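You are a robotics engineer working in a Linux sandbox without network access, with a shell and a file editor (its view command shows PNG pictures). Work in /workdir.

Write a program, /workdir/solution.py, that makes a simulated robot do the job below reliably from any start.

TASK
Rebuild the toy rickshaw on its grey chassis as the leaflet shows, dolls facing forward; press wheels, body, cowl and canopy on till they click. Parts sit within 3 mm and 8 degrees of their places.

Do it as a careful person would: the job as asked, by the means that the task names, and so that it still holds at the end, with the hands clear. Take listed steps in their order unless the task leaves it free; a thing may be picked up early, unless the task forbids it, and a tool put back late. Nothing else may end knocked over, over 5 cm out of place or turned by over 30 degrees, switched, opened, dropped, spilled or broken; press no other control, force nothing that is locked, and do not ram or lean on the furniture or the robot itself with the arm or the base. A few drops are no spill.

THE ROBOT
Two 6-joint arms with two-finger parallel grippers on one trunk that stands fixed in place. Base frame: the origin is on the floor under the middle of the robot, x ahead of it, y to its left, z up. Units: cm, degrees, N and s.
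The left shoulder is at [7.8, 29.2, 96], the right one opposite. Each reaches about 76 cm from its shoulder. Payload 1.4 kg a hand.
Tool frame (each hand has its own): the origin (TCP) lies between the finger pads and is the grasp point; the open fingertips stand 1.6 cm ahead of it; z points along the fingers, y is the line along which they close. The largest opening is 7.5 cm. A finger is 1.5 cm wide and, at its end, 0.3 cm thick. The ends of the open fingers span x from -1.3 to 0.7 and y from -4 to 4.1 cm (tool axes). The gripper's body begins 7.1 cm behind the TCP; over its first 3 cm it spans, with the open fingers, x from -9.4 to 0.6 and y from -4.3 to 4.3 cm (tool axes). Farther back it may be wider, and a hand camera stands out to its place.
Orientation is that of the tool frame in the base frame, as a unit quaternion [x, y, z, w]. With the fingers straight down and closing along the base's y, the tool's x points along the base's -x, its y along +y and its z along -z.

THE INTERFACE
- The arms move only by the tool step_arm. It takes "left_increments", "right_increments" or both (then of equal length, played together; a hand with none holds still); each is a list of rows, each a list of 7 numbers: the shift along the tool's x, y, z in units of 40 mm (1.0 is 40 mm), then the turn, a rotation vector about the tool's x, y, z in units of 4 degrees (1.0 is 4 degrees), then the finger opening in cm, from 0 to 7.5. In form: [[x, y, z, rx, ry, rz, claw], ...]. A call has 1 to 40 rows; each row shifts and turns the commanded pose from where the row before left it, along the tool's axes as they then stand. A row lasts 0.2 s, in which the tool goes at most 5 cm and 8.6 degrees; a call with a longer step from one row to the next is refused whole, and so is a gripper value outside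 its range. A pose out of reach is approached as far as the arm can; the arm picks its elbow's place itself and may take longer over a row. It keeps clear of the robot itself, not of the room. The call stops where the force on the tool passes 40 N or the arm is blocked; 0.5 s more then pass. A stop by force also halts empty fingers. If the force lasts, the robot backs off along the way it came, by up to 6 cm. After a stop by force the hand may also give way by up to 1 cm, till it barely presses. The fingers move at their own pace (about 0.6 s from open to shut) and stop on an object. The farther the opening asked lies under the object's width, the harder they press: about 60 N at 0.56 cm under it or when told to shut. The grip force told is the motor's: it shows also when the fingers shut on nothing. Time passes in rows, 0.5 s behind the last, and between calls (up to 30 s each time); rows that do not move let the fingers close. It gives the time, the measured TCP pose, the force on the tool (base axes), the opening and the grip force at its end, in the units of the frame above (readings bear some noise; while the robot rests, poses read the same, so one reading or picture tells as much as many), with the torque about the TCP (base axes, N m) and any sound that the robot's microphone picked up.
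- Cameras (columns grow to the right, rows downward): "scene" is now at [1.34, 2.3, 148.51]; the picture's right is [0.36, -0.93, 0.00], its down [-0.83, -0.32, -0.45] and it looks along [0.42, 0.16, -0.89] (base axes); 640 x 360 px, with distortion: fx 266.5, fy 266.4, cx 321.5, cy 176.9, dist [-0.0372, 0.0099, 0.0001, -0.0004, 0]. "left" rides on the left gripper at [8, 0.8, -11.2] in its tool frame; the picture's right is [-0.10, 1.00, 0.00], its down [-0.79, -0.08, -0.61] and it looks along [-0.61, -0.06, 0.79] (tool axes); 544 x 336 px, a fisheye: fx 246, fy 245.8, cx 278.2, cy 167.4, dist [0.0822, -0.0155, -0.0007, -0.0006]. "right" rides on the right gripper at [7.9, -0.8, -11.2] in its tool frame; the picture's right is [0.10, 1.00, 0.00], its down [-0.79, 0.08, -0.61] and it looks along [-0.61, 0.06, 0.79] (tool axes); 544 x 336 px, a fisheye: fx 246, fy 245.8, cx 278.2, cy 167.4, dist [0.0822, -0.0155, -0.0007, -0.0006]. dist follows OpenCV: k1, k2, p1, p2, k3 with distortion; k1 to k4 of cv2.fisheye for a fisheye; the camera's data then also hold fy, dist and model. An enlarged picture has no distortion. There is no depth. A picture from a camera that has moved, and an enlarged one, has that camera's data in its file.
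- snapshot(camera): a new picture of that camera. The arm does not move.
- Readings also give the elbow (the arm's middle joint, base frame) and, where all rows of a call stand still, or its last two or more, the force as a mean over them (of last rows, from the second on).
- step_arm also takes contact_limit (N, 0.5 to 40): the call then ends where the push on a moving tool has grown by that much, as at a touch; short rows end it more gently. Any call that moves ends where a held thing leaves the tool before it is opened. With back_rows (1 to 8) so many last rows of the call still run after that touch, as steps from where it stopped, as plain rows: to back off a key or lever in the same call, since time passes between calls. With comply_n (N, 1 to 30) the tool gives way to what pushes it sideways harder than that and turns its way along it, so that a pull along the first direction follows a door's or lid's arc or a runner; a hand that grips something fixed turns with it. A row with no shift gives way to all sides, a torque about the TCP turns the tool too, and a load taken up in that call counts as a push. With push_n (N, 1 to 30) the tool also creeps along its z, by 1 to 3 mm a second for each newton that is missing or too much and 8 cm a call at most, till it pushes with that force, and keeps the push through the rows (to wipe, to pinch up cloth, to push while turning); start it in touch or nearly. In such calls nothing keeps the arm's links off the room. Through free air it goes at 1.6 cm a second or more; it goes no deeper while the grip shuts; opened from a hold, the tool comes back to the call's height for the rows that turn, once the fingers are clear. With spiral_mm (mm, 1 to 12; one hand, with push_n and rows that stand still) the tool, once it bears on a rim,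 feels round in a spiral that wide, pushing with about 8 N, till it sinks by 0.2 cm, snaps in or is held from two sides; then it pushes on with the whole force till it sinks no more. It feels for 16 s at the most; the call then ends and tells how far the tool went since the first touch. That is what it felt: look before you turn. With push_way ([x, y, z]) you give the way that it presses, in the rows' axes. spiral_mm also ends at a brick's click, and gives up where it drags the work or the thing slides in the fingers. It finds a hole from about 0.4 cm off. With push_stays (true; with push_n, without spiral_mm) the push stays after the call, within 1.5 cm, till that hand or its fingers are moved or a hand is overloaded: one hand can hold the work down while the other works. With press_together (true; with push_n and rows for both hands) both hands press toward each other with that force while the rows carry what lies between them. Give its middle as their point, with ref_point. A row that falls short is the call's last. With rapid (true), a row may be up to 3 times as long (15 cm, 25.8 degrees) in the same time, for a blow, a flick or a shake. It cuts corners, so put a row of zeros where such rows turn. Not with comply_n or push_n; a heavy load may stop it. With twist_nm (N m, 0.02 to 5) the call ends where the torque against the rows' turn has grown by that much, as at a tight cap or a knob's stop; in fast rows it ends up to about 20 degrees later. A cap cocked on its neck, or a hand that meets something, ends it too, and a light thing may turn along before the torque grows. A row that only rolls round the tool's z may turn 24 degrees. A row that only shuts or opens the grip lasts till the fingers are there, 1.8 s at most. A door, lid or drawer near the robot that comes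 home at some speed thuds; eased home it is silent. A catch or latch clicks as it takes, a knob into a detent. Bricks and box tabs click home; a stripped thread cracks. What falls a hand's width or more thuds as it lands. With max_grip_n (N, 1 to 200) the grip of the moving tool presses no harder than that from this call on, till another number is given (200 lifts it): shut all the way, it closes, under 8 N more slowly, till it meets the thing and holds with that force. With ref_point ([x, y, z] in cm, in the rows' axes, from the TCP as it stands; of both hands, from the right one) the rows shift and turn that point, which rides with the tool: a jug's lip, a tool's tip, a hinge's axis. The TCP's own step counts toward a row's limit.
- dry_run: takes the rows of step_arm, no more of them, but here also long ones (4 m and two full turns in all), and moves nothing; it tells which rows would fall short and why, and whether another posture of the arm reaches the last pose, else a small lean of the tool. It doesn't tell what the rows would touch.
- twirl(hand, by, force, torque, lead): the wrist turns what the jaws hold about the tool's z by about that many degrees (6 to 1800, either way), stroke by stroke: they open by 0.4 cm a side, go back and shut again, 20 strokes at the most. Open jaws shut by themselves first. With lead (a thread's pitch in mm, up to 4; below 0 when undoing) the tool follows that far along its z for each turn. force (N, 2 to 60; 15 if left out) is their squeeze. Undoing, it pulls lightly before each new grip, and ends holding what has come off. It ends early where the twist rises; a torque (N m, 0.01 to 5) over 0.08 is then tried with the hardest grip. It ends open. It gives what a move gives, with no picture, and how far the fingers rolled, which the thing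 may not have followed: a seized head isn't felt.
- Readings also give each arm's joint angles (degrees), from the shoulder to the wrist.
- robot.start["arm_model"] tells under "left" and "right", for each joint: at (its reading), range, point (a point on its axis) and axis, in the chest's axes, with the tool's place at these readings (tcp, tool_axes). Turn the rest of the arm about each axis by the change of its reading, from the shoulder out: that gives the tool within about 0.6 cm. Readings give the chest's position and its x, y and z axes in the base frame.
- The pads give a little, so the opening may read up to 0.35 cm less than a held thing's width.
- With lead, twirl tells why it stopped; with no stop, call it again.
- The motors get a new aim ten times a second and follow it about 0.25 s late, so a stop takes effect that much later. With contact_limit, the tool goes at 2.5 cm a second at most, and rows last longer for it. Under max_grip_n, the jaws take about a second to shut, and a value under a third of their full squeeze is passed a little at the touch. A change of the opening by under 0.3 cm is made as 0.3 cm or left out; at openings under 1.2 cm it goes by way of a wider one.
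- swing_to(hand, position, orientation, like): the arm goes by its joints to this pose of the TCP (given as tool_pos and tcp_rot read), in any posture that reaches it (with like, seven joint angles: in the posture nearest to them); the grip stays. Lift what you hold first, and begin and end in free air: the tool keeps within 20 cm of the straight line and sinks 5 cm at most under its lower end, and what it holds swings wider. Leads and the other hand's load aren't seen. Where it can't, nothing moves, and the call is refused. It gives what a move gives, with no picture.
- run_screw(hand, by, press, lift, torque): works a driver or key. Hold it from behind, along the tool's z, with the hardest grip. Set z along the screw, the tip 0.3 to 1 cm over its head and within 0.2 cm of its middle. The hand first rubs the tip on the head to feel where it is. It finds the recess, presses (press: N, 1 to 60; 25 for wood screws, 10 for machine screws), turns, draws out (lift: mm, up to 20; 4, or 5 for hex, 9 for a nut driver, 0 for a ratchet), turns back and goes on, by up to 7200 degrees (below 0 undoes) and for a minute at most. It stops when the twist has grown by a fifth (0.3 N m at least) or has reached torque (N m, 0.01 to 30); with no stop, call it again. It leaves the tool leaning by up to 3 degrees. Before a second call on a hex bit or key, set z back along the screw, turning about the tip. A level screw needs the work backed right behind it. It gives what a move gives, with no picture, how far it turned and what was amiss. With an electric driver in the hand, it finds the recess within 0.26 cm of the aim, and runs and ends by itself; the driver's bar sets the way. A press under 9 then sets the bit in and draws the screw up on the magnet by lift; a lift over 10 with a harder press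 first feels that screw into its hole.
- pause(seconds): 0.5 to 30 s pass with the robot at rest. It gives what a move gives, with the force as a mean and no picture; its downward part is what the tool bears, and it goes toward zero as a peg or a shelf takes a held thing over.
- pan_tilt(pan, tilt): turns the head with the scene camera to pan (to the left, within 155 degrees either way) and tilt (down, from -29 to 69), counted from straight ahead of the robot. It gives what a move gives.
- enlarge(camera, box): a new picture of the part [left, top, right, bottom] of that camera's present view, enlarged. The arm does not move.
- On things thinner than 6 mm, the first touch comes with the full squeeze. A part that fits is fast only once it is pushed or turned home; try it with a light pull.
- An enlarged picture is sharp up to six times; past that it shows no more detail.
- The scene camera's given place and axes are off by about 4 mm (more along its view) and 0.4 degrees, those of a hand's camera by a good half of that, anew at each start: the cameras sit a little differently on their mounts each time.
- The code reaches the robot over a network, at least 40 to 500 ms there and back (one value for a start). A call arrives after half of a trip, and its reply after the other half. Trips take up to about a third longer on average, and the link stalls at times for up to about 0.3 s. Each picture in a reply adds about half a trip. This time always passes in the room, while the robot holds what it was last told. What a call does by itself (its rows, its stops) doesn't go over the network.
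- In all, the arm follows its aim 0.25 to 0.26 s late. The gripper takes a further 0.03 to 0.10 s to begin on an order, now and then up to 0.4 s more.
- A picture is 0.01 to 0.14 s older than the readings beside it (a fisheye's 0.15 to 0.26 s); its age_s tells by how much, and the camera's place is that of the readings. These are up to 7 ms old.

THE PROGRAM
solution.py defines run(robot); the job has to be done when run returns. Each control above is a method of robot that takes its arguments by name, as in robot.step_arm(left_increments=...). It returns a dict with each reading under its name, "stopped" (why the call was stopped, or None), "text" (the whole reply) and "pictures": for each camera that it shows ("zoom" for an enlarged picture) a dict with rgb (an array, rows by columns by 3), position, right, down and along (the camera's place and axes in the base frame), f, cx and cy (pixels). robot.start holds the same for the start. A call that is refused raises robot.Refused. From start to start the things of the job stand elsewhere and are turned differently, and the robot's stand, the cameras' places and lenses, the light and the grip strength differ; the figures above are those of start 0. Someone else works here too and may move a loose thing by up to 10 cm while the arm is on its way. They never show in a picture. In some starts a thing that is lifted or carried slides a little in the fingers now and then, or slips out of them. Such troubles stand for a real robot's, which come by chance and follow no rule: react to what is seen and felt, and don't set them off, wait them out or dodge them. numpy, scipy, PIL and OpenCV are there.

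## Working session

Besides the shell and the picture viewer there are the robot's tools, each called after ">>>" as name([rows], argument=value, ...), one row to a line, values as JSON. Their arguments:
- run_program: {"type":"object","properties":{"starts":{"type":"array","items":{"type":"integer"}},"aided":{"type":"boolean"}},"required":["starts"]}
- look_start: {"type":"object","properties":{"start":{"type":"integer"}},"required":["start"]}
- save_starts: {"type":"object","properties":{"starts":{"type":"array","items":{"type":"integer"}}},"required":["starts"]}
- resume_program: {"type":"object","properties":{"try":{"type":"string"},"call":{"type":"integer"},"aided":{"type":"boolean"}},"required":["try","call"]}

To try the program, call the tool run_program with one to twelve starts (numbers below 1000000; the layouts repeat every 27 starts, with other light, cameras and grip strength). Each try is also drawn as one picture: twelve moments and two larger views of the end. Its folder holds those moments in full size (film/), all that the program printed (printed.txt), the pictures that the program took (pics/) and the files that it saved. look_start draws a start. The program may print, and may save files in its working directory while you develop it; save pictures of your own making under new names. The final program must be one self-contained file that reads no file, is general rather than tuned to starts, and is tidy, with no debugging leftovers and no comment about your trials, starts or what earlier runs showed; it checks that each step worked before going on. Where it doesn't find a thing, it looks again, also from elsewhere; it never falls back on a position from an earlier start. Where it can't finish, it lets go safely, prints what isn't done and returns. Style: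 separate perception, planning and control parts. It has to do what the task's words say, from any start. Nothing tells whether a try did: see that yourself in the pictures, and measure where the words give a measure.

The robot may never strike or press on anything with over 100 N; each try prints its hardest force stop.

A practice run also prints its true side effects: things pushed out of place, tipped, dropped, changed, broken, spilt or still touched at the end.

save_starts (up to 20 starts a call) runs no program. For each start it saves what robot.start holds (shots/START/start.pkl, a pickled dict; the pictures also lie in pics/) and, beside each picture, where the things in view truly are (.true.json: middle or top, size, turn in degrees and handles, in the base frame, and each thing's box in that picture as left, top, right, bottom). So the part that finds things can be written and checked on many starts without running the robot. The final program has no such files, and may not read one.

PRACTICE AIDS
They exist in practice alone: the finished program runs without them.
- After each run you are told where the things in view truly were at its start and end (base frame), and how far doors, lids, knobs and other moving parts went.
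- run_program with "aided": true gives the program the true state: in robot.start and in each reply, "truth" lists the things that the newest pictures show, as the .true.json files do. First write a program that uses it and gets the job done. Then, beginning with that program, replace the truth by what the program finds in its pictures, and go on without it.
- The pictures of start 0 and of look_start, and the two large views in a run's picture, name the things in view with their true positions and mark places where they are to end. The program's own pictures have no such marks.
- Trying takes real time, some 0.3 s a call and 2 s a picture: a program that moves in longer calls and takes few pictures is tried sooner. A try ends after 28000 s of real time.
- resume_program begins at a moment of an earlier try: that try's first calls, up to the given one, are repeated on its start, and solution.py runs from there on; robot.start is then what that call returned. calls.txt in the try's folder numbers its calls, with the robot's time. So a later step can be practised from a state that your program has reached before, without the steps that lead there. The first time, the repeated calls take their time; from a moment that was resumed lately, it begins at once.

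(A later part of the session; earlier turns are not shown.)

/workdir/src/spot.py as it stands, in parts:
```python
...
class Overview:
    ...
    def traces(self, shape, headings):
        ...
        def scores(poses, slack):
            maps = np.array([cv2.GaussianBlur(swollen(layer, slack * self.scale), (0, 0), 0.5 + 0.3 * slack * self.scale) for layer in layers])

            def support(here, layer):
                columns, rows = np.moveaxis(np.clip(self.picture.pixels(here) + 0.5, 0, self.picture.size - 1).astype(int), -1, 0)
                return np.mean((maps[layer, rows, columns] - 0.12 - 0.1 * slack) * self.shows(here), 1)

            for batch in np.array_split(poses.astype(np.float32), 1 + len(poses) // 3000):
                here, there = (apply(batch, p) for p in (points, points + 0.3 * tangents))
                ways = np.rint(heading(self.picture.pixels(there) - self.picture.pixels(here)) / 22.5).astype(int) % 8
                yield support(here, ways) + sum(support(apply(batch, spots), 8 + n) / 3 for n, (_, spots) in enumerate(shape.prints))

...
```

```bash
cd /workdir; sed -i 's|1 + len(poses) // 3000|1 + len(poses) // 800|' src/spot.py; cat src/steps.py | head -290
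```

```text
from collections import namedtuple
import numpy as np
from geo import *
from rig import *
from plan import *
from eyes import *

UNREAD_GIVE = 0.05  # cm by which two hands that push on each other yield for each newton, unknown to their motors
UNREAD_STRAIN = 0.08  # the share of a wrist's strain that bends it unknown to its motors
MOST_STRAIN = 10.8  # cm that a command may lie beyond the tool
YIELDING = 0.05  # cm by which a pressing hand gives way in one step for each newton from the side
NOSE_DOWN = turn("y", 2.1)  # how a part is held to be let go over its seat, so that its front hardly falls


class Seat(namedtuple("Seat", "carrier local depths clicks lead fall via flank top", defaults=[False, 0, -1, (), None, None])):
    """A part's place on another thing. It goes in along its own -z and may touch at the given depths before home.
    Down to the last of them it is led so far ahead along the carrier's x, to pass clear of what stands behind it.
    Where a push would shake other parts, it is let go when it has no more than so far to fall.
    Where the fit is too tight to be hit, it is edged in to the last depth by way of some poses,
    or it is let go there, nudged at its flank till it sinks in, and pressed on its top."""

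    @property
    def pose(self):
        return self.carrier.pose @ self.local

    def above(self, height, aside=(0, 0), led=True):
        return self.carrier.pose @ shift(self.lead * led) @ self.local @ shift(*aside, height)

    def in_sight(self, thing):
        """The point and the radius of a picture that shows a part on its way in."""
        return apply(self.pose, thing.shape.middle * [1, 1, 0.5] + 0.5 * UP), max(thing.shape.reach + 1.5, 5)

    def offset(self, thing):
        """By how many cm and degrees a thing is off this place."""
        nearest = thing.shape.nearest_alike(self.pose, thing.pose)
        return norm(apply(nearest, thing.shape.middle) - thing.middle), angle_between(nearest, thing.pose)

    def spin(self, thing):
        """By how many degrees a thing is turned about this place's axis."""
        return wrap(heading((inv(self.pose) @ thing.pose)[:3, 0]), 360 / thing.shape.alike)

    def bears(self, thing):
        """Whether a thing stands in this place, however it is turned about its axis."""
        upright = angle_to(self.pose[:3, 2], thing.pose[:3, 2]) < 5.5
        return thing.found and thing.parent is self.carrier and self.offset(thing)[0] < 0.24 and upright

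    def holds(self, thing, degrees):
        return self.bears(thing) and self.offset(thing)[1] < degrees


class Worker:
    """What the hands can do with a thing."""

    def __init__(self, rig, eyes):
        self.rig, self.eyes = rig, eyes

    def go(self, hand, goal, still=0, together=False):
        """Moves a hand through the room. Unless they work together, the other one makes way if it has to."""
        width, room, mate = max(hand.width, hand.claw), Room(hand), self.rig.other(hand)
        arrived = arm_spheres(hand, goal, hand.solve(goal)[0], width, room.load)
        hindered = min(gap_between(arrived, room.mate), 9 if mate.load is None else mate.load.shape.gap(mate.load.pose, arrived, 9)) < self.rig.berth - 0.5
        for berth in (self.rig.berth, 9):
            route = Room(hand).route(goal, width, berth) if together or not hindered else None
            if route is None and not together:
                self.make_way(mate, arrived)
                route = Room(hand).route(goal, width, berth)
            route = route or Room(hand).route(goal, width, 3)
            if route is None:
                self.get_free(hand)
                route = Room(hand).route(goal, width, 1.5, 0.6)
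            if route is None:
                raise Trouble(f"the {hand.side} hand has no free way")
            if not hand.move(*route, cm=3 if hand.load else 4, still=still):
                return
        self.rig.disturbed = True
        raise Trouble(f"the {hand.side} hand was stopped on its way")

    def get_free(self, hand):
        """Eases a hand out of a tight place."""
        way = Room(hand).way_out(hand.width)
        if way:
            hand.move(*way, cm=1)

    def make_way(self, hand, spheres):
        self.get_free(hand)
        outward = np.sign(hand.chain.base[1]) * hand.chain.signs[0]
        room = Room(hand)
        goals = [hand.chain.pose(room.raised(hand.joints + [outward * swing, 0, 0, 0, 0, 0], height))
                 for swing in (15, 30, 45) for height in (1, 6, 14)]
        for goal in [*(goals if hand.load else []), self.parking(hand), *goals]:
            own = arm_spheres(hand, goal, hand.solve(goal)[0], hand.width, room.load)
            if gap_between(own, spheres) > self.rig.berth and room.gaps(goal, hand.width, room.load) > 1.5:
                route = room.route(goal, hand.width) or room.route(goal, hand.width, 3)
                if route:
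                    hand.move(*route)
                    return

    def parking(self, hand):
        x, y, _ = hand.chain.base
        return shift(x + 20, y + 5 * np.sign(y), self.rig.level + 24) @ turn("y", 180)

    def view(self, hand, point, wish, distances=(18, 23, 29, 36, 44), keep_off=None):
        """Brings a hand's camera to where it sees a point, clear also of some spheres; tells whether it could."""
        room, later = Room(hand), Room(hand)
        if keep_off is not None:
            later.mate = np.vstack([later.mate, keep_off])
        for berth in (self.rig.berth, 3.5):
            for goal, _ in zip(viewpoints(hand, point, wish, distances, later, berth), range(4)):
                route = room.route(goal, max(hand.width, hand.claw), berth)
                if route and not hand.move(*route, still=3):
                    return True
        return False

    def watch(self, hand, tools, point, points, screens):
        """Has the other hand look at a point from across the sight of one that is to work there at some poses,
        and so that screens hide few of some points."""
        own = unit((point - apply(tools[0], hand.camera.local[:3, 3])) * [1, 1, 0])
        self.view(self.rig.other(hand), point, lambda sights: 5 * ((sights @ own) ** 2 + sights[:, 2] ** 2) + 6 * hidden(points, sights, screens),
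                  keep_off=np.vstack(arm_spheres(hand, tools, hand.solve(tools)[0], hand.width + SPARE, hand.load_spheres())))

    def rise(self, hand, height=11):
        """Lifts a hand that is down among the things."""
        room = Room(hand)
        lack = height - room.heights(hand.tool.pose, hand.width)
        if lack > 1:
            hand.move(*(room.route(hand.chain.pose(room.raised(hand.joints, lack)), hand.width, 1.5) or [hand.tool.pose]))

    def back_off(self, hand, distance=3.5):
        hand.move(hand.tool.pose @ shift(z=-distance), cm=1.5, still=3)

    def hover(self, thing, step):
        """The grasp, drawn back till the fingers are well clear of the thing."""
        backs = step.grasp @ pose(np.outer(-np.arange(3, 8.0), UP))
        clear = thing.shape.gap(np.eye(4), hand_spheres(backs, step.hand.claw)) > 1.2
        return backs[np.argmax(clear) if clear.any() else -1]

    def neighbours(self, thing, within):
        return [other for other in self.rig.things if other.found and other is not thing and not other.holder
                and other.shape.reach < 10 and norm(other.middle - thing.middle) < within]

    def take(self, thing, step):
        hand = step.hand
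        thing.failures.append((hand, step.grasp))
        hand.claw = min(7.5, step.width + 2.4)
        self.go(hand, thing.pose @ self.hover(thing, step), still=3)
        radius = max(thing.shape.reach + 1.5, 5)
        seen = self.eyes.measure(hand, [thing, *self.neighbours(thing, radius + 1)], radius=radius)[0]
        if seen is False:
            thing.failures.pop()
            thing.found = False
            raise Trouble(f"the {thing.name} is not where it was")
        goal = thing.pose @ step.grasp
        if not seen or hand.solve(goal)[1] < 1 or Room(hand, thing.members).gaps(goal, step.width + TIGHT, table=False) < -0.1:
            return
        self.close_in(thing, step)
        thing.attach(hand.tool)
        thing.loosen(spread((0.08, 0.12, 0.05), 2, step.grasp))
        self.know_pinch(thing, step)
        thing.failures.pop()
        hand.move(shift(z=2.5) @ hand.tool.pose, cm=1.2, still=3)
        self.check_hold(thing)

    def close_in(self, thing, step):
        """From hovering to a grip that has the width of the pinch."""
        hand = step.hand
        hand.claw = opening = Room(hand, thing.members, alone=True).opening(thing.pose @ step.grasp, step.width)
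        hand.move(thing.pose @ step.grasp @ shift(z=-2), cm=2, still=3, contact_limit=10)
        self.eyes.measure(hand, [thing])
        goal = thing.pose @ step.grasp
        hand.creep(goal, 0.1, 5)
        if hand.miss(goal) < 0.35:
            hand.grip(0)
            hand.gripped = hand.width
            if abs(hand.width + PAD_GIVE - step.width) < 0.22:
                return
            hand.grip(opening)
        self.back_off(hand, 4.5)
        thing.loosen(spread(0.4, 6, pose(thing.shape.middle)))
        thing.found = bool(thing.holder) or len(thing.failures) % 2 == 1
        raise Trouble(f"the {thing.name} was not gripped as planned")

    def know_pinch(self, thing, step):
        """The pads have centred the thing between them and turned it square."""
        now = inv(thing.local)
        miss = pose_twist(inv(step.grasp) @ now)
        square = step.grasp @ twist_pose(miss * [1, 0, 1, 0, 1, 0])
        if thing.shape.round:
            axial = pose(square[:3, 3], frame_along(UP, square[:3, 1]))
            self.rig.belief.tell(step.hand.tool, thing, inv(square) @ axial, (1, 0.04, 1), (1, 20, 20), axial)
        else:
            self.rig.belief.tell(step.hand.tool, thing, np.eye(4), (1, 0.04, 1), (1, 20, 1.5), square)

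    def check_hold(self, thing):
        """Measures a thing in the hand; if it can't be made out there, it is put down to be sought anew."""
        picture = thing.holder.picture(thing.middle, thing.shape.reach + 1.5)
        seen = self.eyes.take_in(picture, thing.holder, thing)
        if seen is None:
            thing.loosen(thing.play(0.3, 6))
        elif not seen and not self.eyes.find_swung(picture, thing):
            self.let_down(thing)
            raise Trouble(f"the {thing.name} was not held as it should be")

    def let_down(self, thing):
        """Lowers a thing over a free spot till it touches, however it is held, and lets go of it."""
        hand, heights = thing.holder, np.arange(2 * thing.shape.reach + 1, 0.2, -0.4)
        spot = dropping_spot(hand, thing)
        if spot is None:
            raise Trouble(f"there is no room for the {thing.name}")
        self.go(hand, shift(z=heights[0]) @ spot, still=3)
        for height in heights[1:]:
            if not hand.creep(shift(z=height) @ spot, 0.25, 2):
                break
        thing.attach(self.rig.table)
        thing.found = False
        hand.grip(hand.width + 1.5)
        self.back_off(hand, 6)

    def put(self, thing, step):
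        hand = step.hand
        self.go(hand, shift(z=2.5) @ step.place @ inv(thing.local), still=3)
        self.may_have_slid(thing)
        self.check_hold(thing)
        goal = step.place @ inv(thing.local)
        if not hand.creep(shift(z=0.4) @ goal, 0.2, 2) and hand.miss(goal) > 0.65:
            hand.move(shift(z=4) @ hand.tool.pose, cm=1.5)
            self.rig.disturbed = True
            raise Trouble(f"something lies where the {thing.name} was to be put")
        free = hand.force
        for _ in range(6):
            aim = hand.aim
            self.rig.drive({hand: hand.steps_to_aim(shift(z=-0.15) @ aim)})
            if (hand.force - free)[2] > 2:
                break
        self.release(thing, self.rig.table, aim)
        thing.loosen(spread((0.1, 0.1, 0.05), 2, thing.upright_frame()))
        if self.eyes.measure(hand, [thing])[0] is False:
            thing.found = False
            raise Trouble(f"the {thing.name} is not where it was put")

    def may_have_slid(self, thing):
        thing.loosen(thing.play(0.06, 1.5))

    def release(self, thing, onto, aim):
        hand = thing.holder
        self.rig.drive({hand: hand.steps_to_aim(aim)})
        thing.attach(onto)
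        hand.grip(Room(hand, thing.members, alone=True).opening(hand.tool.pose, hand.width + PAD_GIVE))
        self.back_off(hand)

    def hand_over(self, thing, step):
        giver, taker = thing.holder, step.hand
        self.go(giver, step.place @ inv(thing.local), still=1)
        self.may_have_slid(thing)
        self.check_hold(thing)
        taker.claw = min(7.5, step.width + 2.0)
        thing.failures.append((taker, step.grasp))
        self.go(taker, thing.pose @ self.hover(thing, step), still=3, together=True)
        for hand in (taker, giver):
            self.eyes.measure(hand, [thing, self.rig.other(hand).tool], radius=thing.shape.reach + 3)
        self.close_in(thing, step)
        thing.failures.pop()
        thing.attach(taker.tool)
        giver.grip(giver.width + 0.8)
        self.back_off(giver, 4.5)
        thing.loosen(spread(0.1, 2.5, step.grasp))
        self.check_hold(thing)

    def bring(self, thing, purpose):
        """Gets a thing into a hand, held as a purpose needs it."""
        for _ in range(10):
            if not thing.found:
                raise Trouble(f"the {thing.name} is not found")
            hands = [hand for hand in self.rig.hands if hand.load in (None, thing)]
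            step = Ways(self.rig, thing, purpose, hands).next_step()
            if step is None:
                break
            if step.kind == "keep":
                return step.hand
            {"take": self.take, "put": self.put, "pass": self.hand_over}[step.kind](thing, step)
        return None

    def lay(self, thing, choices):
        """Puts a thing down at the best of some places; tells whether there was a way.
        Each choice holds places at which the thing lies alike, and their costs."""
        places = np.concatenate([places for places, _ in choices])

        def costs(hand, grasps):
            return np.vstack([visit_costs(hand, thing.shape, grasps, places) + extra[:, None] for places, extra in choices])

        hand = self.bring(thing, lambda hand, grasps: costs(hand, grasps).min(0))
```

```bash
cd /workdir; cat src/steps.py | tail -n +291
```

```text
        if hand:
            held = present_grasp(thing)
            left = Room(hand, alone=True).crowding(costs(hand, held)[:, 0], places @ held.pose, held.width.repeat(len(places)))
            if np.isfinite(left.min()):
                self.put(thing, Step("put", hand, held.pose[0], held.width[0], places[left.argmin()]))
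                return True
        return False

    def set_aside(self, thing):
        """Puts a thing down on a free spot away from where it is, in whichever steady way it can, and best upright."""
        choices = []
        for rest, steadiness in thing.shape.rests:
            places, costs = free_places(self.rig, thing, rest @ inv(thing.free_spin())) if steadiness >= 8 else ([], [])
            if len(places):
                near = norm(apply(places, thing.shape.middle) - thing.middle) < 12
                choices.append((places, costs + 6 * near + penalty(steadiness, 18, 8) + 3 * (rest[2, 2] < 0.9)))
        if not (choices and self.lay(thing, choices)):
            raise Trouble(f"the {thing.name} can't be put aside")

    def hindrance(self, thing, purpose):
        """A thing in a hand, or a loose one nearby, without which there would be a way."""
        for hand in self.rig.hands:
            if hand.load not in (None, thing):
                return hand.load
        for other in sorted(self.neighbours(thing, 16), key=lambda other: norm(other.middle - thing.middle)):
            if other.parent is self.rig.table and other.members == [other] and other.shape.pinches:
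                other.found = False
                step = Ways(self.rig, thing, purpose, self.rig.hands).next_step()
                other.found = True
                if step:
                    return other
        return None

    def fetch(self, thing, purpose):
        """Like `bring`, but what hinders is first put aside if there is no other way."""
        for _ in range(3):
            hand = self.bring(thing, purpose)
            hindrance = None if hand else self.hindrance(thing, purpose)
            if hindrance is None:
                break
            self.set_aside(hindrance)
        if hand is None:
            thing.found = bool(thing.holder)
            raise Trouble(f"no grasp of the {thing.name} will do")
        return hand

    def look_at_seat(self, hand, thing, seat):
        """Measures a part at its seat with both cameras; tells whether one of them saw it, and the vehicle is there."""
        things = [*self.carriers(seat), thing]
        seen = [self.eyes.measure(who, things, *seat.in_sight(thing)) for who in (hand, self.rig.other(hand))]
        return any(each[-1] for each in seen) and not all(each[0] is False for each in seen)

    @staticmethod
    def carriers(seat):
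        carrier = seat.carrier
        return [carrier.parent, carrier] if isinstance(carrier.parent, Thing) else [carrier]

    def line_up(self, thing, seat, aim):
        """From hovering over its seat, brings a thing to just short of its last touch, guided by both cameras.
        Tells whether it came there freely."""
        hand = thing.holder

        def look():
            if not self.look_at_seat(hand, thing, seat):
                hand.move(seat.above(seat.depths[0] + 2.5) @ inv(thing.local), cm=1.5, still=3)
                thing.loosen(thing.play(0.6, 15))
                raise Trouble(f"the {thing.name} is not seen at its place")

        self.may_have_slid(thing)
        look()
        for depth in seat.depths:
            edgewise = len(seat.via) and depth == seat.depths[-1]
            if not (self.edge_in(thing, seat) if edgewise else hand.creep(seat.above(depth + 0.35, aim) @ inv(thing.local), 0.2, 2)):
                return False
            for _ in range(3):
                look()
                goal = seat.above(depth + 0.15, aim, depth > seat.depths[-1]) @ inv(thing.local)
                aside = norm(((goal - hand.tool.pose)[:3, 3] @ seat.pose[:3, :3])[:2])
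                if not hand.creep(goal, 0.055):
                    return False
                if aside < 0.15:
                    break
        return True

    def edge_in(self, thing, seat):
        """Lets one side of a part in first and leans it on the vehicle, which gives way, till the other side follows."""
        hand, free = thing.holder, thing.holder.force
        stopped = hand.move(*(seat.pose @ seat.via @ inv(thing.local)), cm=0.12, degrees=1.5, still=2, contact_limit=14)
        self.jostled(seat, 0.25)
        return not stopped and (hand.force - free)[2] < 4.5

    def jostled(self, seat, cm):
        """The vehicle may have been pushed by so much at a seat."""
        base = self.carriers(seat)[0]
        base.loosen(spread((cm, cm, 0.03), (0.3, 0.3, 0.6 + 5 * cm), inv(base.pose) @ seat.pose))

    def push_home(self, hand, grasp, seat, aim, misses):
        """Pushes along the seat's axis in small steps and eases off again; tells whether the part went home.
        The hand steers against the give of its arm, unless the other one holds the carrier: then that one does.
        Where the part bears on the rim is added to `misses`."""
        holder, rig, depth = seat.carrier.holder, self.rig, seat.depths[-1]
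        axis, free, clicks, across = seat.pose[:3, 2], hand.force, rig.clicks, np.zeros(3)
        slack = {who: inv(who.tool.read) @ who.aim for who in (hand, holder) if who}
        anchor, home, push, strain, touches = holder and holder.tool.pose, False, 0, np.zeros(6), []
        height = (inv(seat.pose) @ hand.tool.pose @ inv(grasp))[2, 3]
        for _ in range(40):
            astray = pose_twist(inv(hand.tool.pose) @ seat.above(height, aim, led=False) @ grasp)
            steering = 1.2 if across.any() else 0.65 * (not holder or push < 2 and height > depth - 0.2)
            advance = (0.3 if push > 8 else 0.2) / (1 + across @ across / 12)
            moves = {hand: hand.steps_to_aim(pose(YIELDING * across - advance * axis) @ hand.aim @ twist_pose(steering * astray))}
            if holder:
                lag = pose_twist(inv(holder.tool.pose) @ anchor) + UNREAD_STRAIN * strain
                moves[holder] = holder.steps_to_aim(holder.aim @ twist_pose(lag * (2 if push > 2.5 else 1)), 3)
            stopped = rig.drive(moves)
            push, (*aside, height) = (hand.force - free) @ axis, (inv(seat.pose) @ hand.tool.pose @ inv(grasp))[:3, 3]
            across = (hand.force - free - push * axis) * (seat.clicks and not holder and push > 3)
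            if holder:
                height, strain = height + UNREAD_GIVE * push, pose_twist(inv(holder.tool.read @ slack[holder]) @ holder.aim)
            if push > 1.5 and height > depth - 0.25:
                touches.append(aside)
            deep = height < max(0.3, 0.5 * depth)
            home = rig.clicks > clicks if seat.clicks else height < seat.fall or deep and push > (3 if height < 0.08 else 9)
            if home or stopped or norm(strain[:3]) > MOST_STRAIN or push > (33 if deep else 12 if height < depth - 0.25 else 6.5):
                break
        self.ease_off(slack, lambda: (hand.force - free) @ axis < 0)
        misses += touches[:1]
        return home

    def ease_off(self, slack, is_eased):
        """Takes the commanded poses of some hands back, by stages, to the slack that they have without a load."""
        ends = {hand: hand.tool.read @ rest for hand, rest in slack.items()}
        for stages in range(int(max(norm((hand.aim - end)[:3, 3]) for hand, end in ends.items()) / 2.5) + 1, 0, -1):
            self.rig.drive({hand: hand.steps_to_aim(blend(hand.aim, end, 1 / stages)) for hand, end in ends.items()})
            if is_eased():
                break

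    def withdraw(self, thing, seat):
        entered = (inv(seat.pose) @ thing.pose)[2, 3] < seat.depths[-1] + 0.1
        way = [seat.above(seat.depths[-1] + 0.6, led=False), seat.above(seat.depths[0] + 0.9)]
        thing.holder.move(*(way[0 if entered else 1:] @ inv(thing.local)), cm=1, still=3)
        thing.loosen(thing.play(0.05, 4))
        self.jostled(seat, 0.1)

    def insert(self, thing, seat):
        """Brings a held thing into its seat and lets go of it."""
        hand, rig, misses = thing.holder, self.rig, []
        self.go(hand, seat.above(seat.depths[0] + 1.6) @ inv(thing.local), still=3, together=True)
        clicks, pops, cramps = rig.clicks, rig.pops, rig.cramps

        def has_clicked():
            """Only against the other hand can the part itself be pulled off again."""
            return rig.clicks - clicks > (rig.pops - pops) * bool(seat.carrier.holder)

        for _ in range(8):
            aim = likeliest_aim(misses)
            home = self.line_up(thing, seat, aim) and self.push_home(hand, inv(thing.local), seat, aim, misses)
            if has_clicked() if seat.clicks else home:
                self.release(thing, seat.carrier, hand.aim)
                self.jostled(seat, 0.08)
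                if seat.clicks and not has_clicked():
                    thing.attach(rig.table)
                    thing.found = False
                    raise Trouble(f"the {thing.name} came off again")
                return
            self.withdraw(thing, seat)
            if hand.solve(seat.above(0) @ inv(thing.local))[1] < 1:
                raise Trouble(f"the place of the {thing.name} has moved out of reach")
            if rig.cramps > cramps and not seat.carrier.holder:
                raise Trouble("the arms are too near each other")
        thing.failures.append((hand, inv(thing.local)))
        raise Trouble(f"the {thing.name} does not go home")

    def drop_in(self, thing, seat):
        """Lets a part go on the rim of its seat and nudges it with the open fingers till it sinks in."""
        hand, feet = thing.holder, thing.shape.corners[thing.shape.corners[:, 2] < 0.01]
        self.go(hand, seat.above(seat.depths[0] + 1.6) @ inv(thing.local), still=3, together=True)
        if not self.line_up(thing, seat._replace(local=seat.local @ NOSE_DOWN), (0.4 * seat.lead, 0)):
            self.withdraw(thing, seat)
            raise Trouble(f"the {thing.name} meets something on its way down")
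        flanking, width = pose(seat.flank, inv(thing.local)[:3, :3]) @ shift(z=-1), hand.width
        thing.attach(seat.carrier)
        hand.grip(width + 1.3)
        for nudge in (0.1, 0.15, 0.2, 0.25, None):
            thing.loosen(spread(0.2, (4, 3, 1)))
            self.jostled(seat, 0.03)
            thing.found = self.look_at_seat(hand, thing, seat)
            off = inv(seat.pose) @ thing.pose
            sunk, roll = apply(off, feet)[:, 2].max() < 0.41, np.degrees(off[2, 1])
            if sunk or abs(roll) < 1.3 or not (thing.found and nudge):
                break
            level = seat.pose @ shift(y=apply(off, seat.flank)[1])
            hand.move(level @ flanking, cm=0.7, still=1)
            hand.move(level @ shift(y=np.sign(roll) * ((hand.width - width) / 2 + nudge)) @ flanking, cm=0.1, still=1)
            hand.move(level @ flanking, cm=0.3, still=2)
        hand.move(shift(z=4) @ hand.tool.pose, cm=1.2, still=3)
        if not (thing.found and sunk and norm(off[:2, 3]) < 0.27):
            raise Trouble(f"the {thing.name} does not sink into its place")

    def press_on(self, hand, thing, seat):
        """Presses a part that lies in its seat home with the fingertips."""
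        tips = pose(axes=(inv(seat.pose) @ hand.tool.pose)[:3, :3]) @ shift(*-FINGERTIP)
        top = Seat(seat.carrier, seat.local @ pose(seat.top), (1.0,), True)
        hand.grip(3)
        hand.move(top.above(1.6) @ tips, cm=1.5, still=3)
        home = hand.creep(top.above(0.7) @ tips, 0.15) and self.push_home(hand, tips, top, (0, 0), [])
        hand.move(top.above(3) @ tips, cm=0.7, still=3)
        self.jostled(seat, 0.3)
        if not home:
            thing.loosen(spread(0.1, 1))
            raise Trouble(f"the {thing.name} does not click")

    def straighten(self, thing, seat, ends, measure):
        """Turns a thing that stands askew in its seat, by pushing on one of its ends with the shut fingertips.
        `measure` finds it anew and tells whether it was seen. Tells whether a hand could get at it."""
        spin = seat.spin(thing)
        ways = -np.radians(spin) * np.cross(UP, ends) @ thing.pose[:3, :3].T
        options = [(*poke(hand, thing, end, way), hand, way) for hand in self.rig.hands if hand.load is None
                   for end, way in zip(apply(thing.pose, ends), ways)]
        cost, tool, hand, way = min(options, key=lambda option: option[0])
        if not np.isfinite(cost):
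            return False
        start, hand.claw, pushed = inv(seat.pose) @ tool, 0, 0
        self.go(hand, tool @ shift(z=-4), still=1)
        screens = [(other.shape, other.pose) for other in seat.carrier.members if other is not thing] + [(hand.tool.shape, tool)]
        self.watch(hand, np.array([tool, tool @ shift(z=-4)]), thing.middle, apply(thing.pose, thing.shape.skin[::8, :3]), screens)
        self.look_at_seat(hand, thing, seat)
        free = hand.creep(seat.pose @ start @ shift(z=-1.5), 0.2) and self.look_at_seat(hand, thing, seat) and hand.creep(seat.pose @ start, 0.1)
        while free and pushed < 1 + 0.7 / norm(way) and measure() and seat.spin(thing) * np.sign(spin) > 2.5:
            pushed += 0.75 * seat.spin(thing) / spin
            hand.move(pose(pushed * way) @ seat.pose @ start, cm=0.1, still=2)
        hand.move(seat.pose @ start, cm=0.3, still=1)
        self.back_off(hand, 4)
        return True
```

```bash
cd /workdir; cat src/job.py
```

```text
import functools
from collections import Counter
import numpy as np
from geo import *
from scout import *

DECK = 1.2
BODY_AT, COWL_AT, CANOPY_AT = shift(3.52, 0, DECK), shift(12.01, 0, DECK), shift(6.33, 0, DECK + 2.7)
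WHEELS_AT = [shift(x, side * y, 0.7) @ turn("x", -90 * side) for x, y in ((2.82, 2.56), (14.73, 0.42)) for side in (1, -1)]
BODY_VIA = np.array([shift(0, y, z) @ turn("x", roll) for y, z, roll in ((0.3, 1.5, 0), (0.3, 1.25, 7), (-0.15, 1.25, 7), (-0.3, 0.98, 0))])
MOUNTS = dict(  # each part's seat, in the leaflet's order
    body=Seat("chassis", BODY_AT, (1.35, 0.8), clicks=True, via=BODY_VIA),
    cowl=Seat("chassis", COWL_AT, (0.8,), clicks=True),
    seat=Seat("chassis", shift(8.89, 0, DECK), (0.73,)),
    bench=Seat("chassis", BODY_AT @ shift(-1.24, 0, 0.9), (2.3, 0.6), lead=0.2),
    handlebar=Seat("chassis", COWL_AT @ shift(-0.9, 0, 2.68), (0.98,)),
    driver=Seat("seat", shift(z=1.99), (0.8,), lead=0.25, fall=0.15),
    passenger=Seat("bench", shift(z=1.3), (0.8,), lead=0.3, fall=0.15),
    canopy=Seat("chassis", CANOPY_AT, (2.3, 0.39), clicks=True, lead=-0.25, flank=(-3.2, 0, 4), top=(-2, 0, 5.61)),
    suitcase=Seat("chassis", CANOPY_AT @ shift(-1.75, 0, 5.61), (0.8,), fall=0.2))
UNSTEADY = "handlebar", "driver", "passenger"  # the parts that a jolt may move
BAR_ENDS = np.array([(0, y, 1.51) for y in (-1.45, 1.45)])
BAR_LEANINGS = np.array([  # how the handlebar can hang in its hole
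    turn("z", azimuth) @ shift(-0.2, 0, 0.021 * tilt - 1) @ turn("y", tilt) @ shift(z=0.9) @ turn("z", spin - azimuth)
    for tilt in (12, 25, 38) for azimuth in range(0, 360, 45) for spin in (-30, 0, 30)])
PARTS = dict(chassis=CHASSIS, body=BODY, cowl=COWL, seat=SEAT, bench=BENCH, handlebar=HANDLEBAR, driver=DRIVER,
             passenger=PASSENGER, canopy=CANOPY, suitcase=SUITCASE)


class Job:
    """Builds the rickshaw in the leaflet's order."""

    def __init__(self, robot):
        self.rig = rig = Rig(robot)
        self.eyes = Eyes(rig)
        self.worker = Worker(rig, self.eyes)
        self.parts = {name: Thing(rig, name, shape) for name, shape in PARTS.items()}
        self.wheels = [Thing(rig, "wheel", WHEEL) for _ in WHEELS_AT]
        self.chassis = self.parts["chassis"]
        self.scout = Scout(rig, self.eyes, self.worker)
        self.stationed = False
        self.pieces = {}  # the parts that have clicked on the chassis, with their poses on it
        self.seated = {}  # the parts that were last brought to their seats, and whether they were then seen to sit well

    def steps_left(self, possible=True):
        """What is still to do, in its order: a label, a method and its arguments.
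        It is not possible to mount what the canopy covers, nor a wheel on a laden vehicle."""
        covered = list(MOUNTS)[:list(MOUNTS).index("canopy")] if possible and self.is_mounted("canopy") else []
        steps = [("look around", self.look_around)] * (self.rig.site is None)
        for n, at in enumerate([] if covered or possible and self.chassis.members[1:] else WHEELS_AT):
            steps += [(f"mount wheel {n + 1}", self.mount_wheel, at)] * all(norm((at - local)[:3, 3]) > 0.1 for local in self.pieces.values())
        steps += [("stand the chassis on its wheels", self.station)] * (not self.is_standing())
        for name in MOUNTS:
            if self.is_askew(name):
                steps.append((f"straighten the {name}", self.straighten, self.parts[name]))
            elif not (self.is_mounted(name) or name in covered):
                steps.append((f"mount the {name}", self.mount, name))
        return steps

    def is_standing(self):
        return self.stationed and not self.chassis.holder and self.chassis.pose[2, 2] > 0.95

    def seat_of(self, name):
        return MOUNTS[name]._replace(carrier=self.parts[MOUNTS[name].carrier])

    def is_mounted(self, name):
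        thing, seat = self.parts[name], self.seat_of(name)
        return thing in self.pieces if seat.clicks else seat.holds(thing, 7 if self.seated.get(thing) and name != "handlebar" else 5.5)

    def is_askew(self, name):
        return name == "handlebar" and self.seat_of(name).bears(self.parts[name]) and not self.is_mounted(name)

    def run(self):
        tries, smooth = Counter(), True
        while self.steps_left() and tries[self.steps_left()[0][0]] < 7:
            label = self.steps_left()[0][0]
            tries[label] += 1
            smooth = self.attempt(label, smooth, tries[label])
        self.finish()

    def attempt(self, label, smooth, count):
        """Does the next step, after a new look if the last one went wrong; tells whether this one went well."""
        try:
            if self.rig.pops and self.pieces and self.chassis.found:
                self.recount()
            if not smooth and self.rig.site is not None:
                thorough, self.rig.disturbed = self.rig.disturbed or count in (3, 5), False
                self.review()
                self.scout.search(thorough)
                self.stationed &= count != 4 or norm((self.chassis.middle - self.rig.site[:3, 3])[:2]) < 6
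            for _, action, *arguments in self.steps_left()[:1]:
                action(*arguments)
            self.rig.cramps = 0
            return True
        except Trouble as trouble:
            print(f"Trying to {label}: {trouble}")
            return False

    def finish(self):
        """Puts down what is still held, takes the hands away and tells how things stand."""
        left, worker = [label for label, *_ in self.steps_left(possible=False)], self.worker
        for action in (worker.set_aside, worker.let_down, None):
            for hand in self.rig.hands:
                try:
                    if action is None:
                        worker.go(hand, worker.parking(hand))
                    elif hand.load:
                        action(hand.load)
                except Trouble as trouble:
                    print(f"Clearing the {hand.side} hand: {trouble}")
        print("Not done: " + ", ".join(left) if left else "The rickshaw is built.")

    def look_around(self):
        for hand in self.rig.hands:
            self.eyes.know_fingers(hand)
        self.scout.survey()
        self.choose_site()

    def choose_site(self):
        """Ranks the places for the vehicle, also by how many parts can be brought there without a new grasp."""
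        places, costs = sites(self.rig, self.chassis)
        if not len(places):
            raise Trouble("there is no free place on the table")
        for name, (carrier, local, *_) in MOUNTS.items():
            thing = self.parts[name]
            if thing.found and thing.parent is self.rig.table and carrier == "chassis":
                seats = places @ shift(-7.5, 0, 1.05) @ local @ turn("z", np.arange(0, 360, 360 / thing.shape.alike))[:, None]
                costs = costs + carrying_costs(self.rig, thing, seats).min(0)
        order = np.argsort(costs)[:60]
        self.rig.site = places[order[0]]
        return places[order], costs[order]

    def station(self):
        """Stands the vehicle on its wheels where both hands reach it."""
        places, costs = self.choose_site()
        rest = min((rest for rest, _ in self.chassis.shape.rests), key=lambda rest: -rest[2, 2])
        if not self.worker.lay(self.chassis, [(places @ rest, 2 * (costs - costs[0]))]):
            raise Trouble("the chassis can't be stood on its wheels")
        self.rig.site, self.stationed = pose(self.chassis.middle * [1, 1, 0] + self.rig.level * UP), True

    def merge(self, thing, seat):
        """A part that has clicked on is from now on a piece of the chassis."""
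        self.pieces[thing], self.chassis.shape = seat.local, self.chassis.shape.joined(thing.shape, seat.local)
        self.rig.things.remove(thing)

    def recount(self):
        """Looks from some sides whether all pieces are still on the chassis; one that is not is a loose part again."""
        rig, eyes, chassis, sums = self.rig, self.eyes, self.chassis, np.zeros((len(self.pieces), 2))
        for hand in [hand for hand in rig.hands if hand is not chassis.holder] * 2:
            picture = self.scout.peer(hand, chassis) and hand.picture(chassis.middle, 10)
            if picture and (eyes.take_in(picture, hand, chassis) or eyes.find_moved(
                    [(hand, picture)], chassis, turn("x", np.arange(-12, 13, 6)), spread(0.5, 3, pose(chassis.shape.middle)))):
                sums += [eyes.rate(picture, hand, piece.shape, chassis.pose @ local) for piece, local in self.pieces.items()]
        rig.pops, ratings = 0, (sums[:, 0] + 2) / (sums[:, 1] + 2)
        if ratings.min() < 0.5:
            piece = list(self.pieces)[ratings.argmin()]
            piece.place(chassis, self.pieces.pop(piece), spread(2, 20))
            piece.attach(rig.table)
            piece.found = False
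            rig.things.append(piece)
            chassis.shape = functools.reduce(lambda whole, other: whole.joined(other.shape, self.pieces[other]), self.pieces, CHASSIS)
            raise Trouble(f"the {piece.name} has come off")

    def mount_wheel(self, local):
        rig, worker, chassis = self.rig, self.worker, self.chassis
        seat = Seat(chassis, local, (0.8,), True, 0.4 * (abs(local[1, 3]) < 1))
        loose = [wheel for wheel in self.wheels if wheel in rig.things]
        wheel = min(loose, key=lambda wheel: (not wheel.holder, not wheel.found, norm(wheel.middle - rig.site[:3, 3])))
        presser = rig.other(chassis.holder) if chassis.holder else rig.hands[
            distances_out(rig, np.array([wheel.middle for wheel in loose])).sum(1).argmin()]
        holder = rig.other(presser)
        for _ in range(3):
            worker.fetch(chassis, lambda hand, grasps: holding_costs(grasps, local) + (0 if hand is holder else np.inf))
            worker.fetch(wheel, lambda hand, grasps: pressing_costs(grasps) + (0 if hand is presser else np.inf))
            if chassis.holder:
                break
        else:
            raise Trouble("the chassis and a wheel can't be held at once")
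        options = []
        for spin in turn("z", np.arange(0, 360, 30) - heading(inv(wheel.local)[:3, 1])):
            holding, pressing = inv(local @ spin) @ inv(chassis.local), inv(wheel.local)
            gap = gap_between(hand_spheres(pressing, presser.width + 0.8), hand_spheres(holding, holder.width))
            clear = chassis.shape.gap(inv(local @ spin), hand_spheres(pressing, presser.width + TIGHT)) > -0.03
            found = clear and gap > 0.4 and meeting(rig, (holder, holding, holder.width), (presser, shift(z=1) @ pressing, presser.width), 45, 4)
            if found:
                options.append((found[0] + penalty(gap, 1.2, 0.4) + 3 * (local @ spin @ pressing)[0, 1] ** 2, spin, found[1] @ holding))
        if not options:
            wheel.failures.append((presser, inv(wheel.local)))
            worker.set_aside(wheel)
            raise Trouble("the hands can't meet")
        _, spin, holding = min(options, key=lambda option: option[0])
        seat = seat._replace(local=local @ spin)
        worker.go(holder, holding, still=3)
        worker.may_have_slid(chassis)
        worker.check_hold(chassis)
        pops = rig.pops
        worker.insert(wheel, seat)
        rig.pops = pops
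        self.merge(wheel, seat)

    def mount(self, name):
        worker, thing, seat = self.worker, self.parts[name], self.seat_of(name)
        for part in self.chassis.members[1:]:
            if part is not thing and self.seat_of(part.name).clicks:
                worker.set_aside(part)
        seats = [seat._replace(local=seat.local @ turn("z", spin)) for spin in (0, 180)[:thing.shape.alike]]
        if thing.shape.round and thing.found and not thing.holder:
            self.scout.face(thing)
        hand = worker.fetch(thing, lambda hand, grasps: np.min([mounting_costs(hand, thing, grasps, seat) for seat in seats], 0))
        self.seated.pop(thing, None)
        seat = min(seats, key=lambda seat: mounting_costs(hand, thing, present_grasp(thing), seat)[0])
        worker.go(hand, seat.above(seat.depths[0] + 2.5) @ inv(thing.local), still=1)
        self.post_watcher(thing, seat)
        self.seated[thing] = False
        if seat.top is None:
            worker.insert(thing, seat)
        else:
            worker.drop_in(thing, seat)
            self.check_seat(self.parts["handlebar"], [self.rig.other(hand)])
            worker.press_on(hand, thing, seat)
        if seat.clicks:
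            self.merge(thing, seat)
        else:
            thing.loosen(spread(0.1, 2, pose(thing.shape.middle)))
            self.rig.belief.tell(seat.carrier, thing, seat.local, (0.04, 0.04, 0.02), (0.7, 0.7, 60))
        if len(self.chassis.members) > 1:
            self.check_seat(self.parts["handlebar"] if seat.clicks else thing, self.rig.hands)

    def straighten(self, thing):
        """Turns a part straight in its seat; if no finger gets at it, it is mounted anew."""
        hands = self.rig.hands
        if self.worker.straighten(thing, self.seat_of(thing.name), BAR_ENDS, lambda: self.verify(thing, self.views_of(thing, hands), True)):
            self.check_seat(thing, hands)
        elif self.is_mounted("canopy"):
            raise Trouble(f"the {thing.name} can't be reached")
        else:
            self.mount(thing.name)

    def post_watcher(self, thing, seat):
        """Has the free hand look at the seat of a held part, and measures both."""
        hand, depths = thing.holder, seat.depths
        tools = seat.pose @ pose(np.outer([0, depths[0] + 1.6], UP)) @ inv(thing.local)
        points = apply(seat.above(depths[-1]), thing.shape.corners[::1 + len(thing.shape.corners) // 16])
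        screens = [(hand.tool.shape, shift(z=depths[-1]) @ tools[0]), *((part.shape, part.pose) for part in self.chassis.members)]
        self.worker.watch(hand, tools, apply(seat.pose, 0.8 * UP), points, screens)
        self.worker.may_have_slid(thing)
        self.worker.check_hold(thing)
        if not any(self.eyes.measure(who, self.chassis.members, self.chassis.middle, 10)[0] for who in (self.rig.other(hand), hand)):
            self.chassis.found = False
            raise Trouble("the chassis is not where it was")

    def views_of(self, thing, hands):
        """The pictures that some hands take of a part's seat, as far as the vehicle is not missed in them."""
        views = [(hand, hand.picture(*self.seat_of(thing.name).in_sight(thing))) for hand in hands]
        return [(hand, picture) for hand, picture in views if self.eyes.take_in(picture, hand, self.chassis) is not False]

    def verify(self, part, views, spins):
        """Whether a loose part is at its seat; None if the views don't show it."""
        part.loosen(spread(0.02, (0.5, 0.5, 7 if spins else 1)))
        seen = self.eyes.verify(views, part, spread(0.3, (5, 5, 35 if spins else 5), pose(part.shape.middle)))
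        part.found &= seen is not False
        return seen

    def check_seat(self, thing, roamers):
        """Sees whether a loose part sits as it should, and whether the unsteady ones have kept their places.
        If that part or the handlebar is hidden, some hands may roam to see it."""
        bar, views = self.parts["handlebar"], self.views_of(thing, self.rig.hands)
        parts = [thing, *(part for part in self.chassis.members if part.name in UNSTEADY and part is not thing)]
        seen = {part: self.verify(part, views, part in (thing, bar) and part.name in UNSTEADY) for part in parts}
        for part in parts:
            for hand in [hand for hand in roamers if hand.load is None and part in (thing, bar)] * 2:
                if seen[part] is None and self.scout.peer(hand, part):
                    seen[part] = self.verify(part, self.views_of(part, [hand]), part is bar)
        self.seated[thing] = self.is_mounted(thing.name)
        for part in parts:
            if not (self.is_mounted(part.name) or self.is_askew(part.name)):
                raise Trouble(f"the {part.name} does not sit right")

    def review(self):
        """Looks from other sides whether parts that went missing at their seats are in them after all, or lean there."""
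        for name in MOUNTS if self.is_standing() and self.chassis.found else ():
            thing, seat = self.parts[name], self.seat_of(name)
            if thing.found or thing not in self.seated or seat.clicks or not seat.carrier.found:
                continue
            thing.place(seat.carrier, seat.local, spread(0.04, (0.7, 0.7, 5)))
            thing.found = True
            views = self.views_of(thing, [hand for hand in self.rig.hands if self.scout.peer(hand, thing)])
            thing.found = bool(self.verify(thing, views, name in UNSTEADY))
            if name == "handlebar" and views and not (self.is_mounted(name) or self.is_askew(name)):
                thing.place(seat.carrier, seat.local, spread(0.04, 0.7))
                thing.found = self.eyes.find_moved(views, thing, BAR_LEANINGS, spread(0.12, (7, 7, 12)))


def holding_costs(grasps, wheel_at):
    """How well grasps of the chassis suit the pressing on of a wheel."""
    tools, costs = grasps.pose, np.full(len(grasps.pose), np.inf)
    fit = np.flatnonzero((np.abs(tools[:, 2, 2]) > 0.8) & (np.abs(tools[:, 1, 1]) > 0.95))
    spheres = hand_spheres(tools[fit], grasps.width[fit])
    gaps = np.min([WHEEL.gap(wheel_at @ shift(z=height), spheres) for height in (0, 1, 2, 3)], 0)
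    axle = apply(inv(tools[fit]), wheel_at[:3, 3])
    costs[fit] = penalty(gaps, 0.8, 0.25) + 2 * penalty(-norm(axle - UP), -2, -4.5) + 2 * (axle[:, 0] < 0) + 12 * (1 - np.abs(tools[fit, 2, 2]))
    return costs


def pressing_costs(grasps):
    """How well grasps of a wheel suit pressing it on: from the spokes' side, with the fingers short of its back."""
    clear = lowest(hand_spheres(grasps.pose, grasps.width)) > 0.02
    return np.where(clear & (lean(grasps.pose) < 50), (lean(grasps.pose) / 22) ** 2, np.inf)


def carrying_costs(rig, thing, seats):
    """What it costs, beyond the cheapest grasp, to bring a thing straight from where it lies to each seat."""
    grasps, totals, least = grasps_of(thing.shape), [], np.inf
    for hand in rig.hands:
        costs = visit_costs(hand, thing.shape, grasps, thing.pose[None])[0] + grasps.cost
        best = np.argsort(costs)[:40]
        tools = seats[..., None, :, :] @ grasps.pose[best]
        totals.append((costs[best] + reach_cost(hand, tools, shift(z=3) @ tools, tools @ shift(z=-3.5))).min(-1))
        least = min(least, costs.min())
    return np.minimum(np.min(totals, 0) - least, Ways.PUT) if np.isfinite(least) else np.zeros(seats.shape[:-2])


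def mounting_costs(hand, thing, grasps, seat):
    """How well grasps suit bringing a part down on its seat."""
    tools = seat.pose @ grasps.pose
    costs = reach_cost(hand, tools, shift(z=seat.depths[0] + 1.6) @ tools, tools @ shift(z=-3.5))
    costs = np.where(lean(tools) < 80, costs + (lean(tools) / (45 if not seat.clicks else 25 if seat.top else 12)) ** 2, np.inf)
    if seat.top is not None:
        astride = (grasps.width > 5) & (np.abs(grasps.pose[:, 1, 1]) > 0.95) & (lean(tools) < 45)
        later = (seat.pose @ pose(point, grasps.pose[:, :3, :3]) @ shift(*-FINGERTIP) for point in (seat.flank, seat.top + 3 * UP))
        costs = np.where(astride, costs + reach_cost(hand, *later), np.inf)
    return Room(hand, [thing], alone=True).crowding(costs, tools, grasps.width)
```

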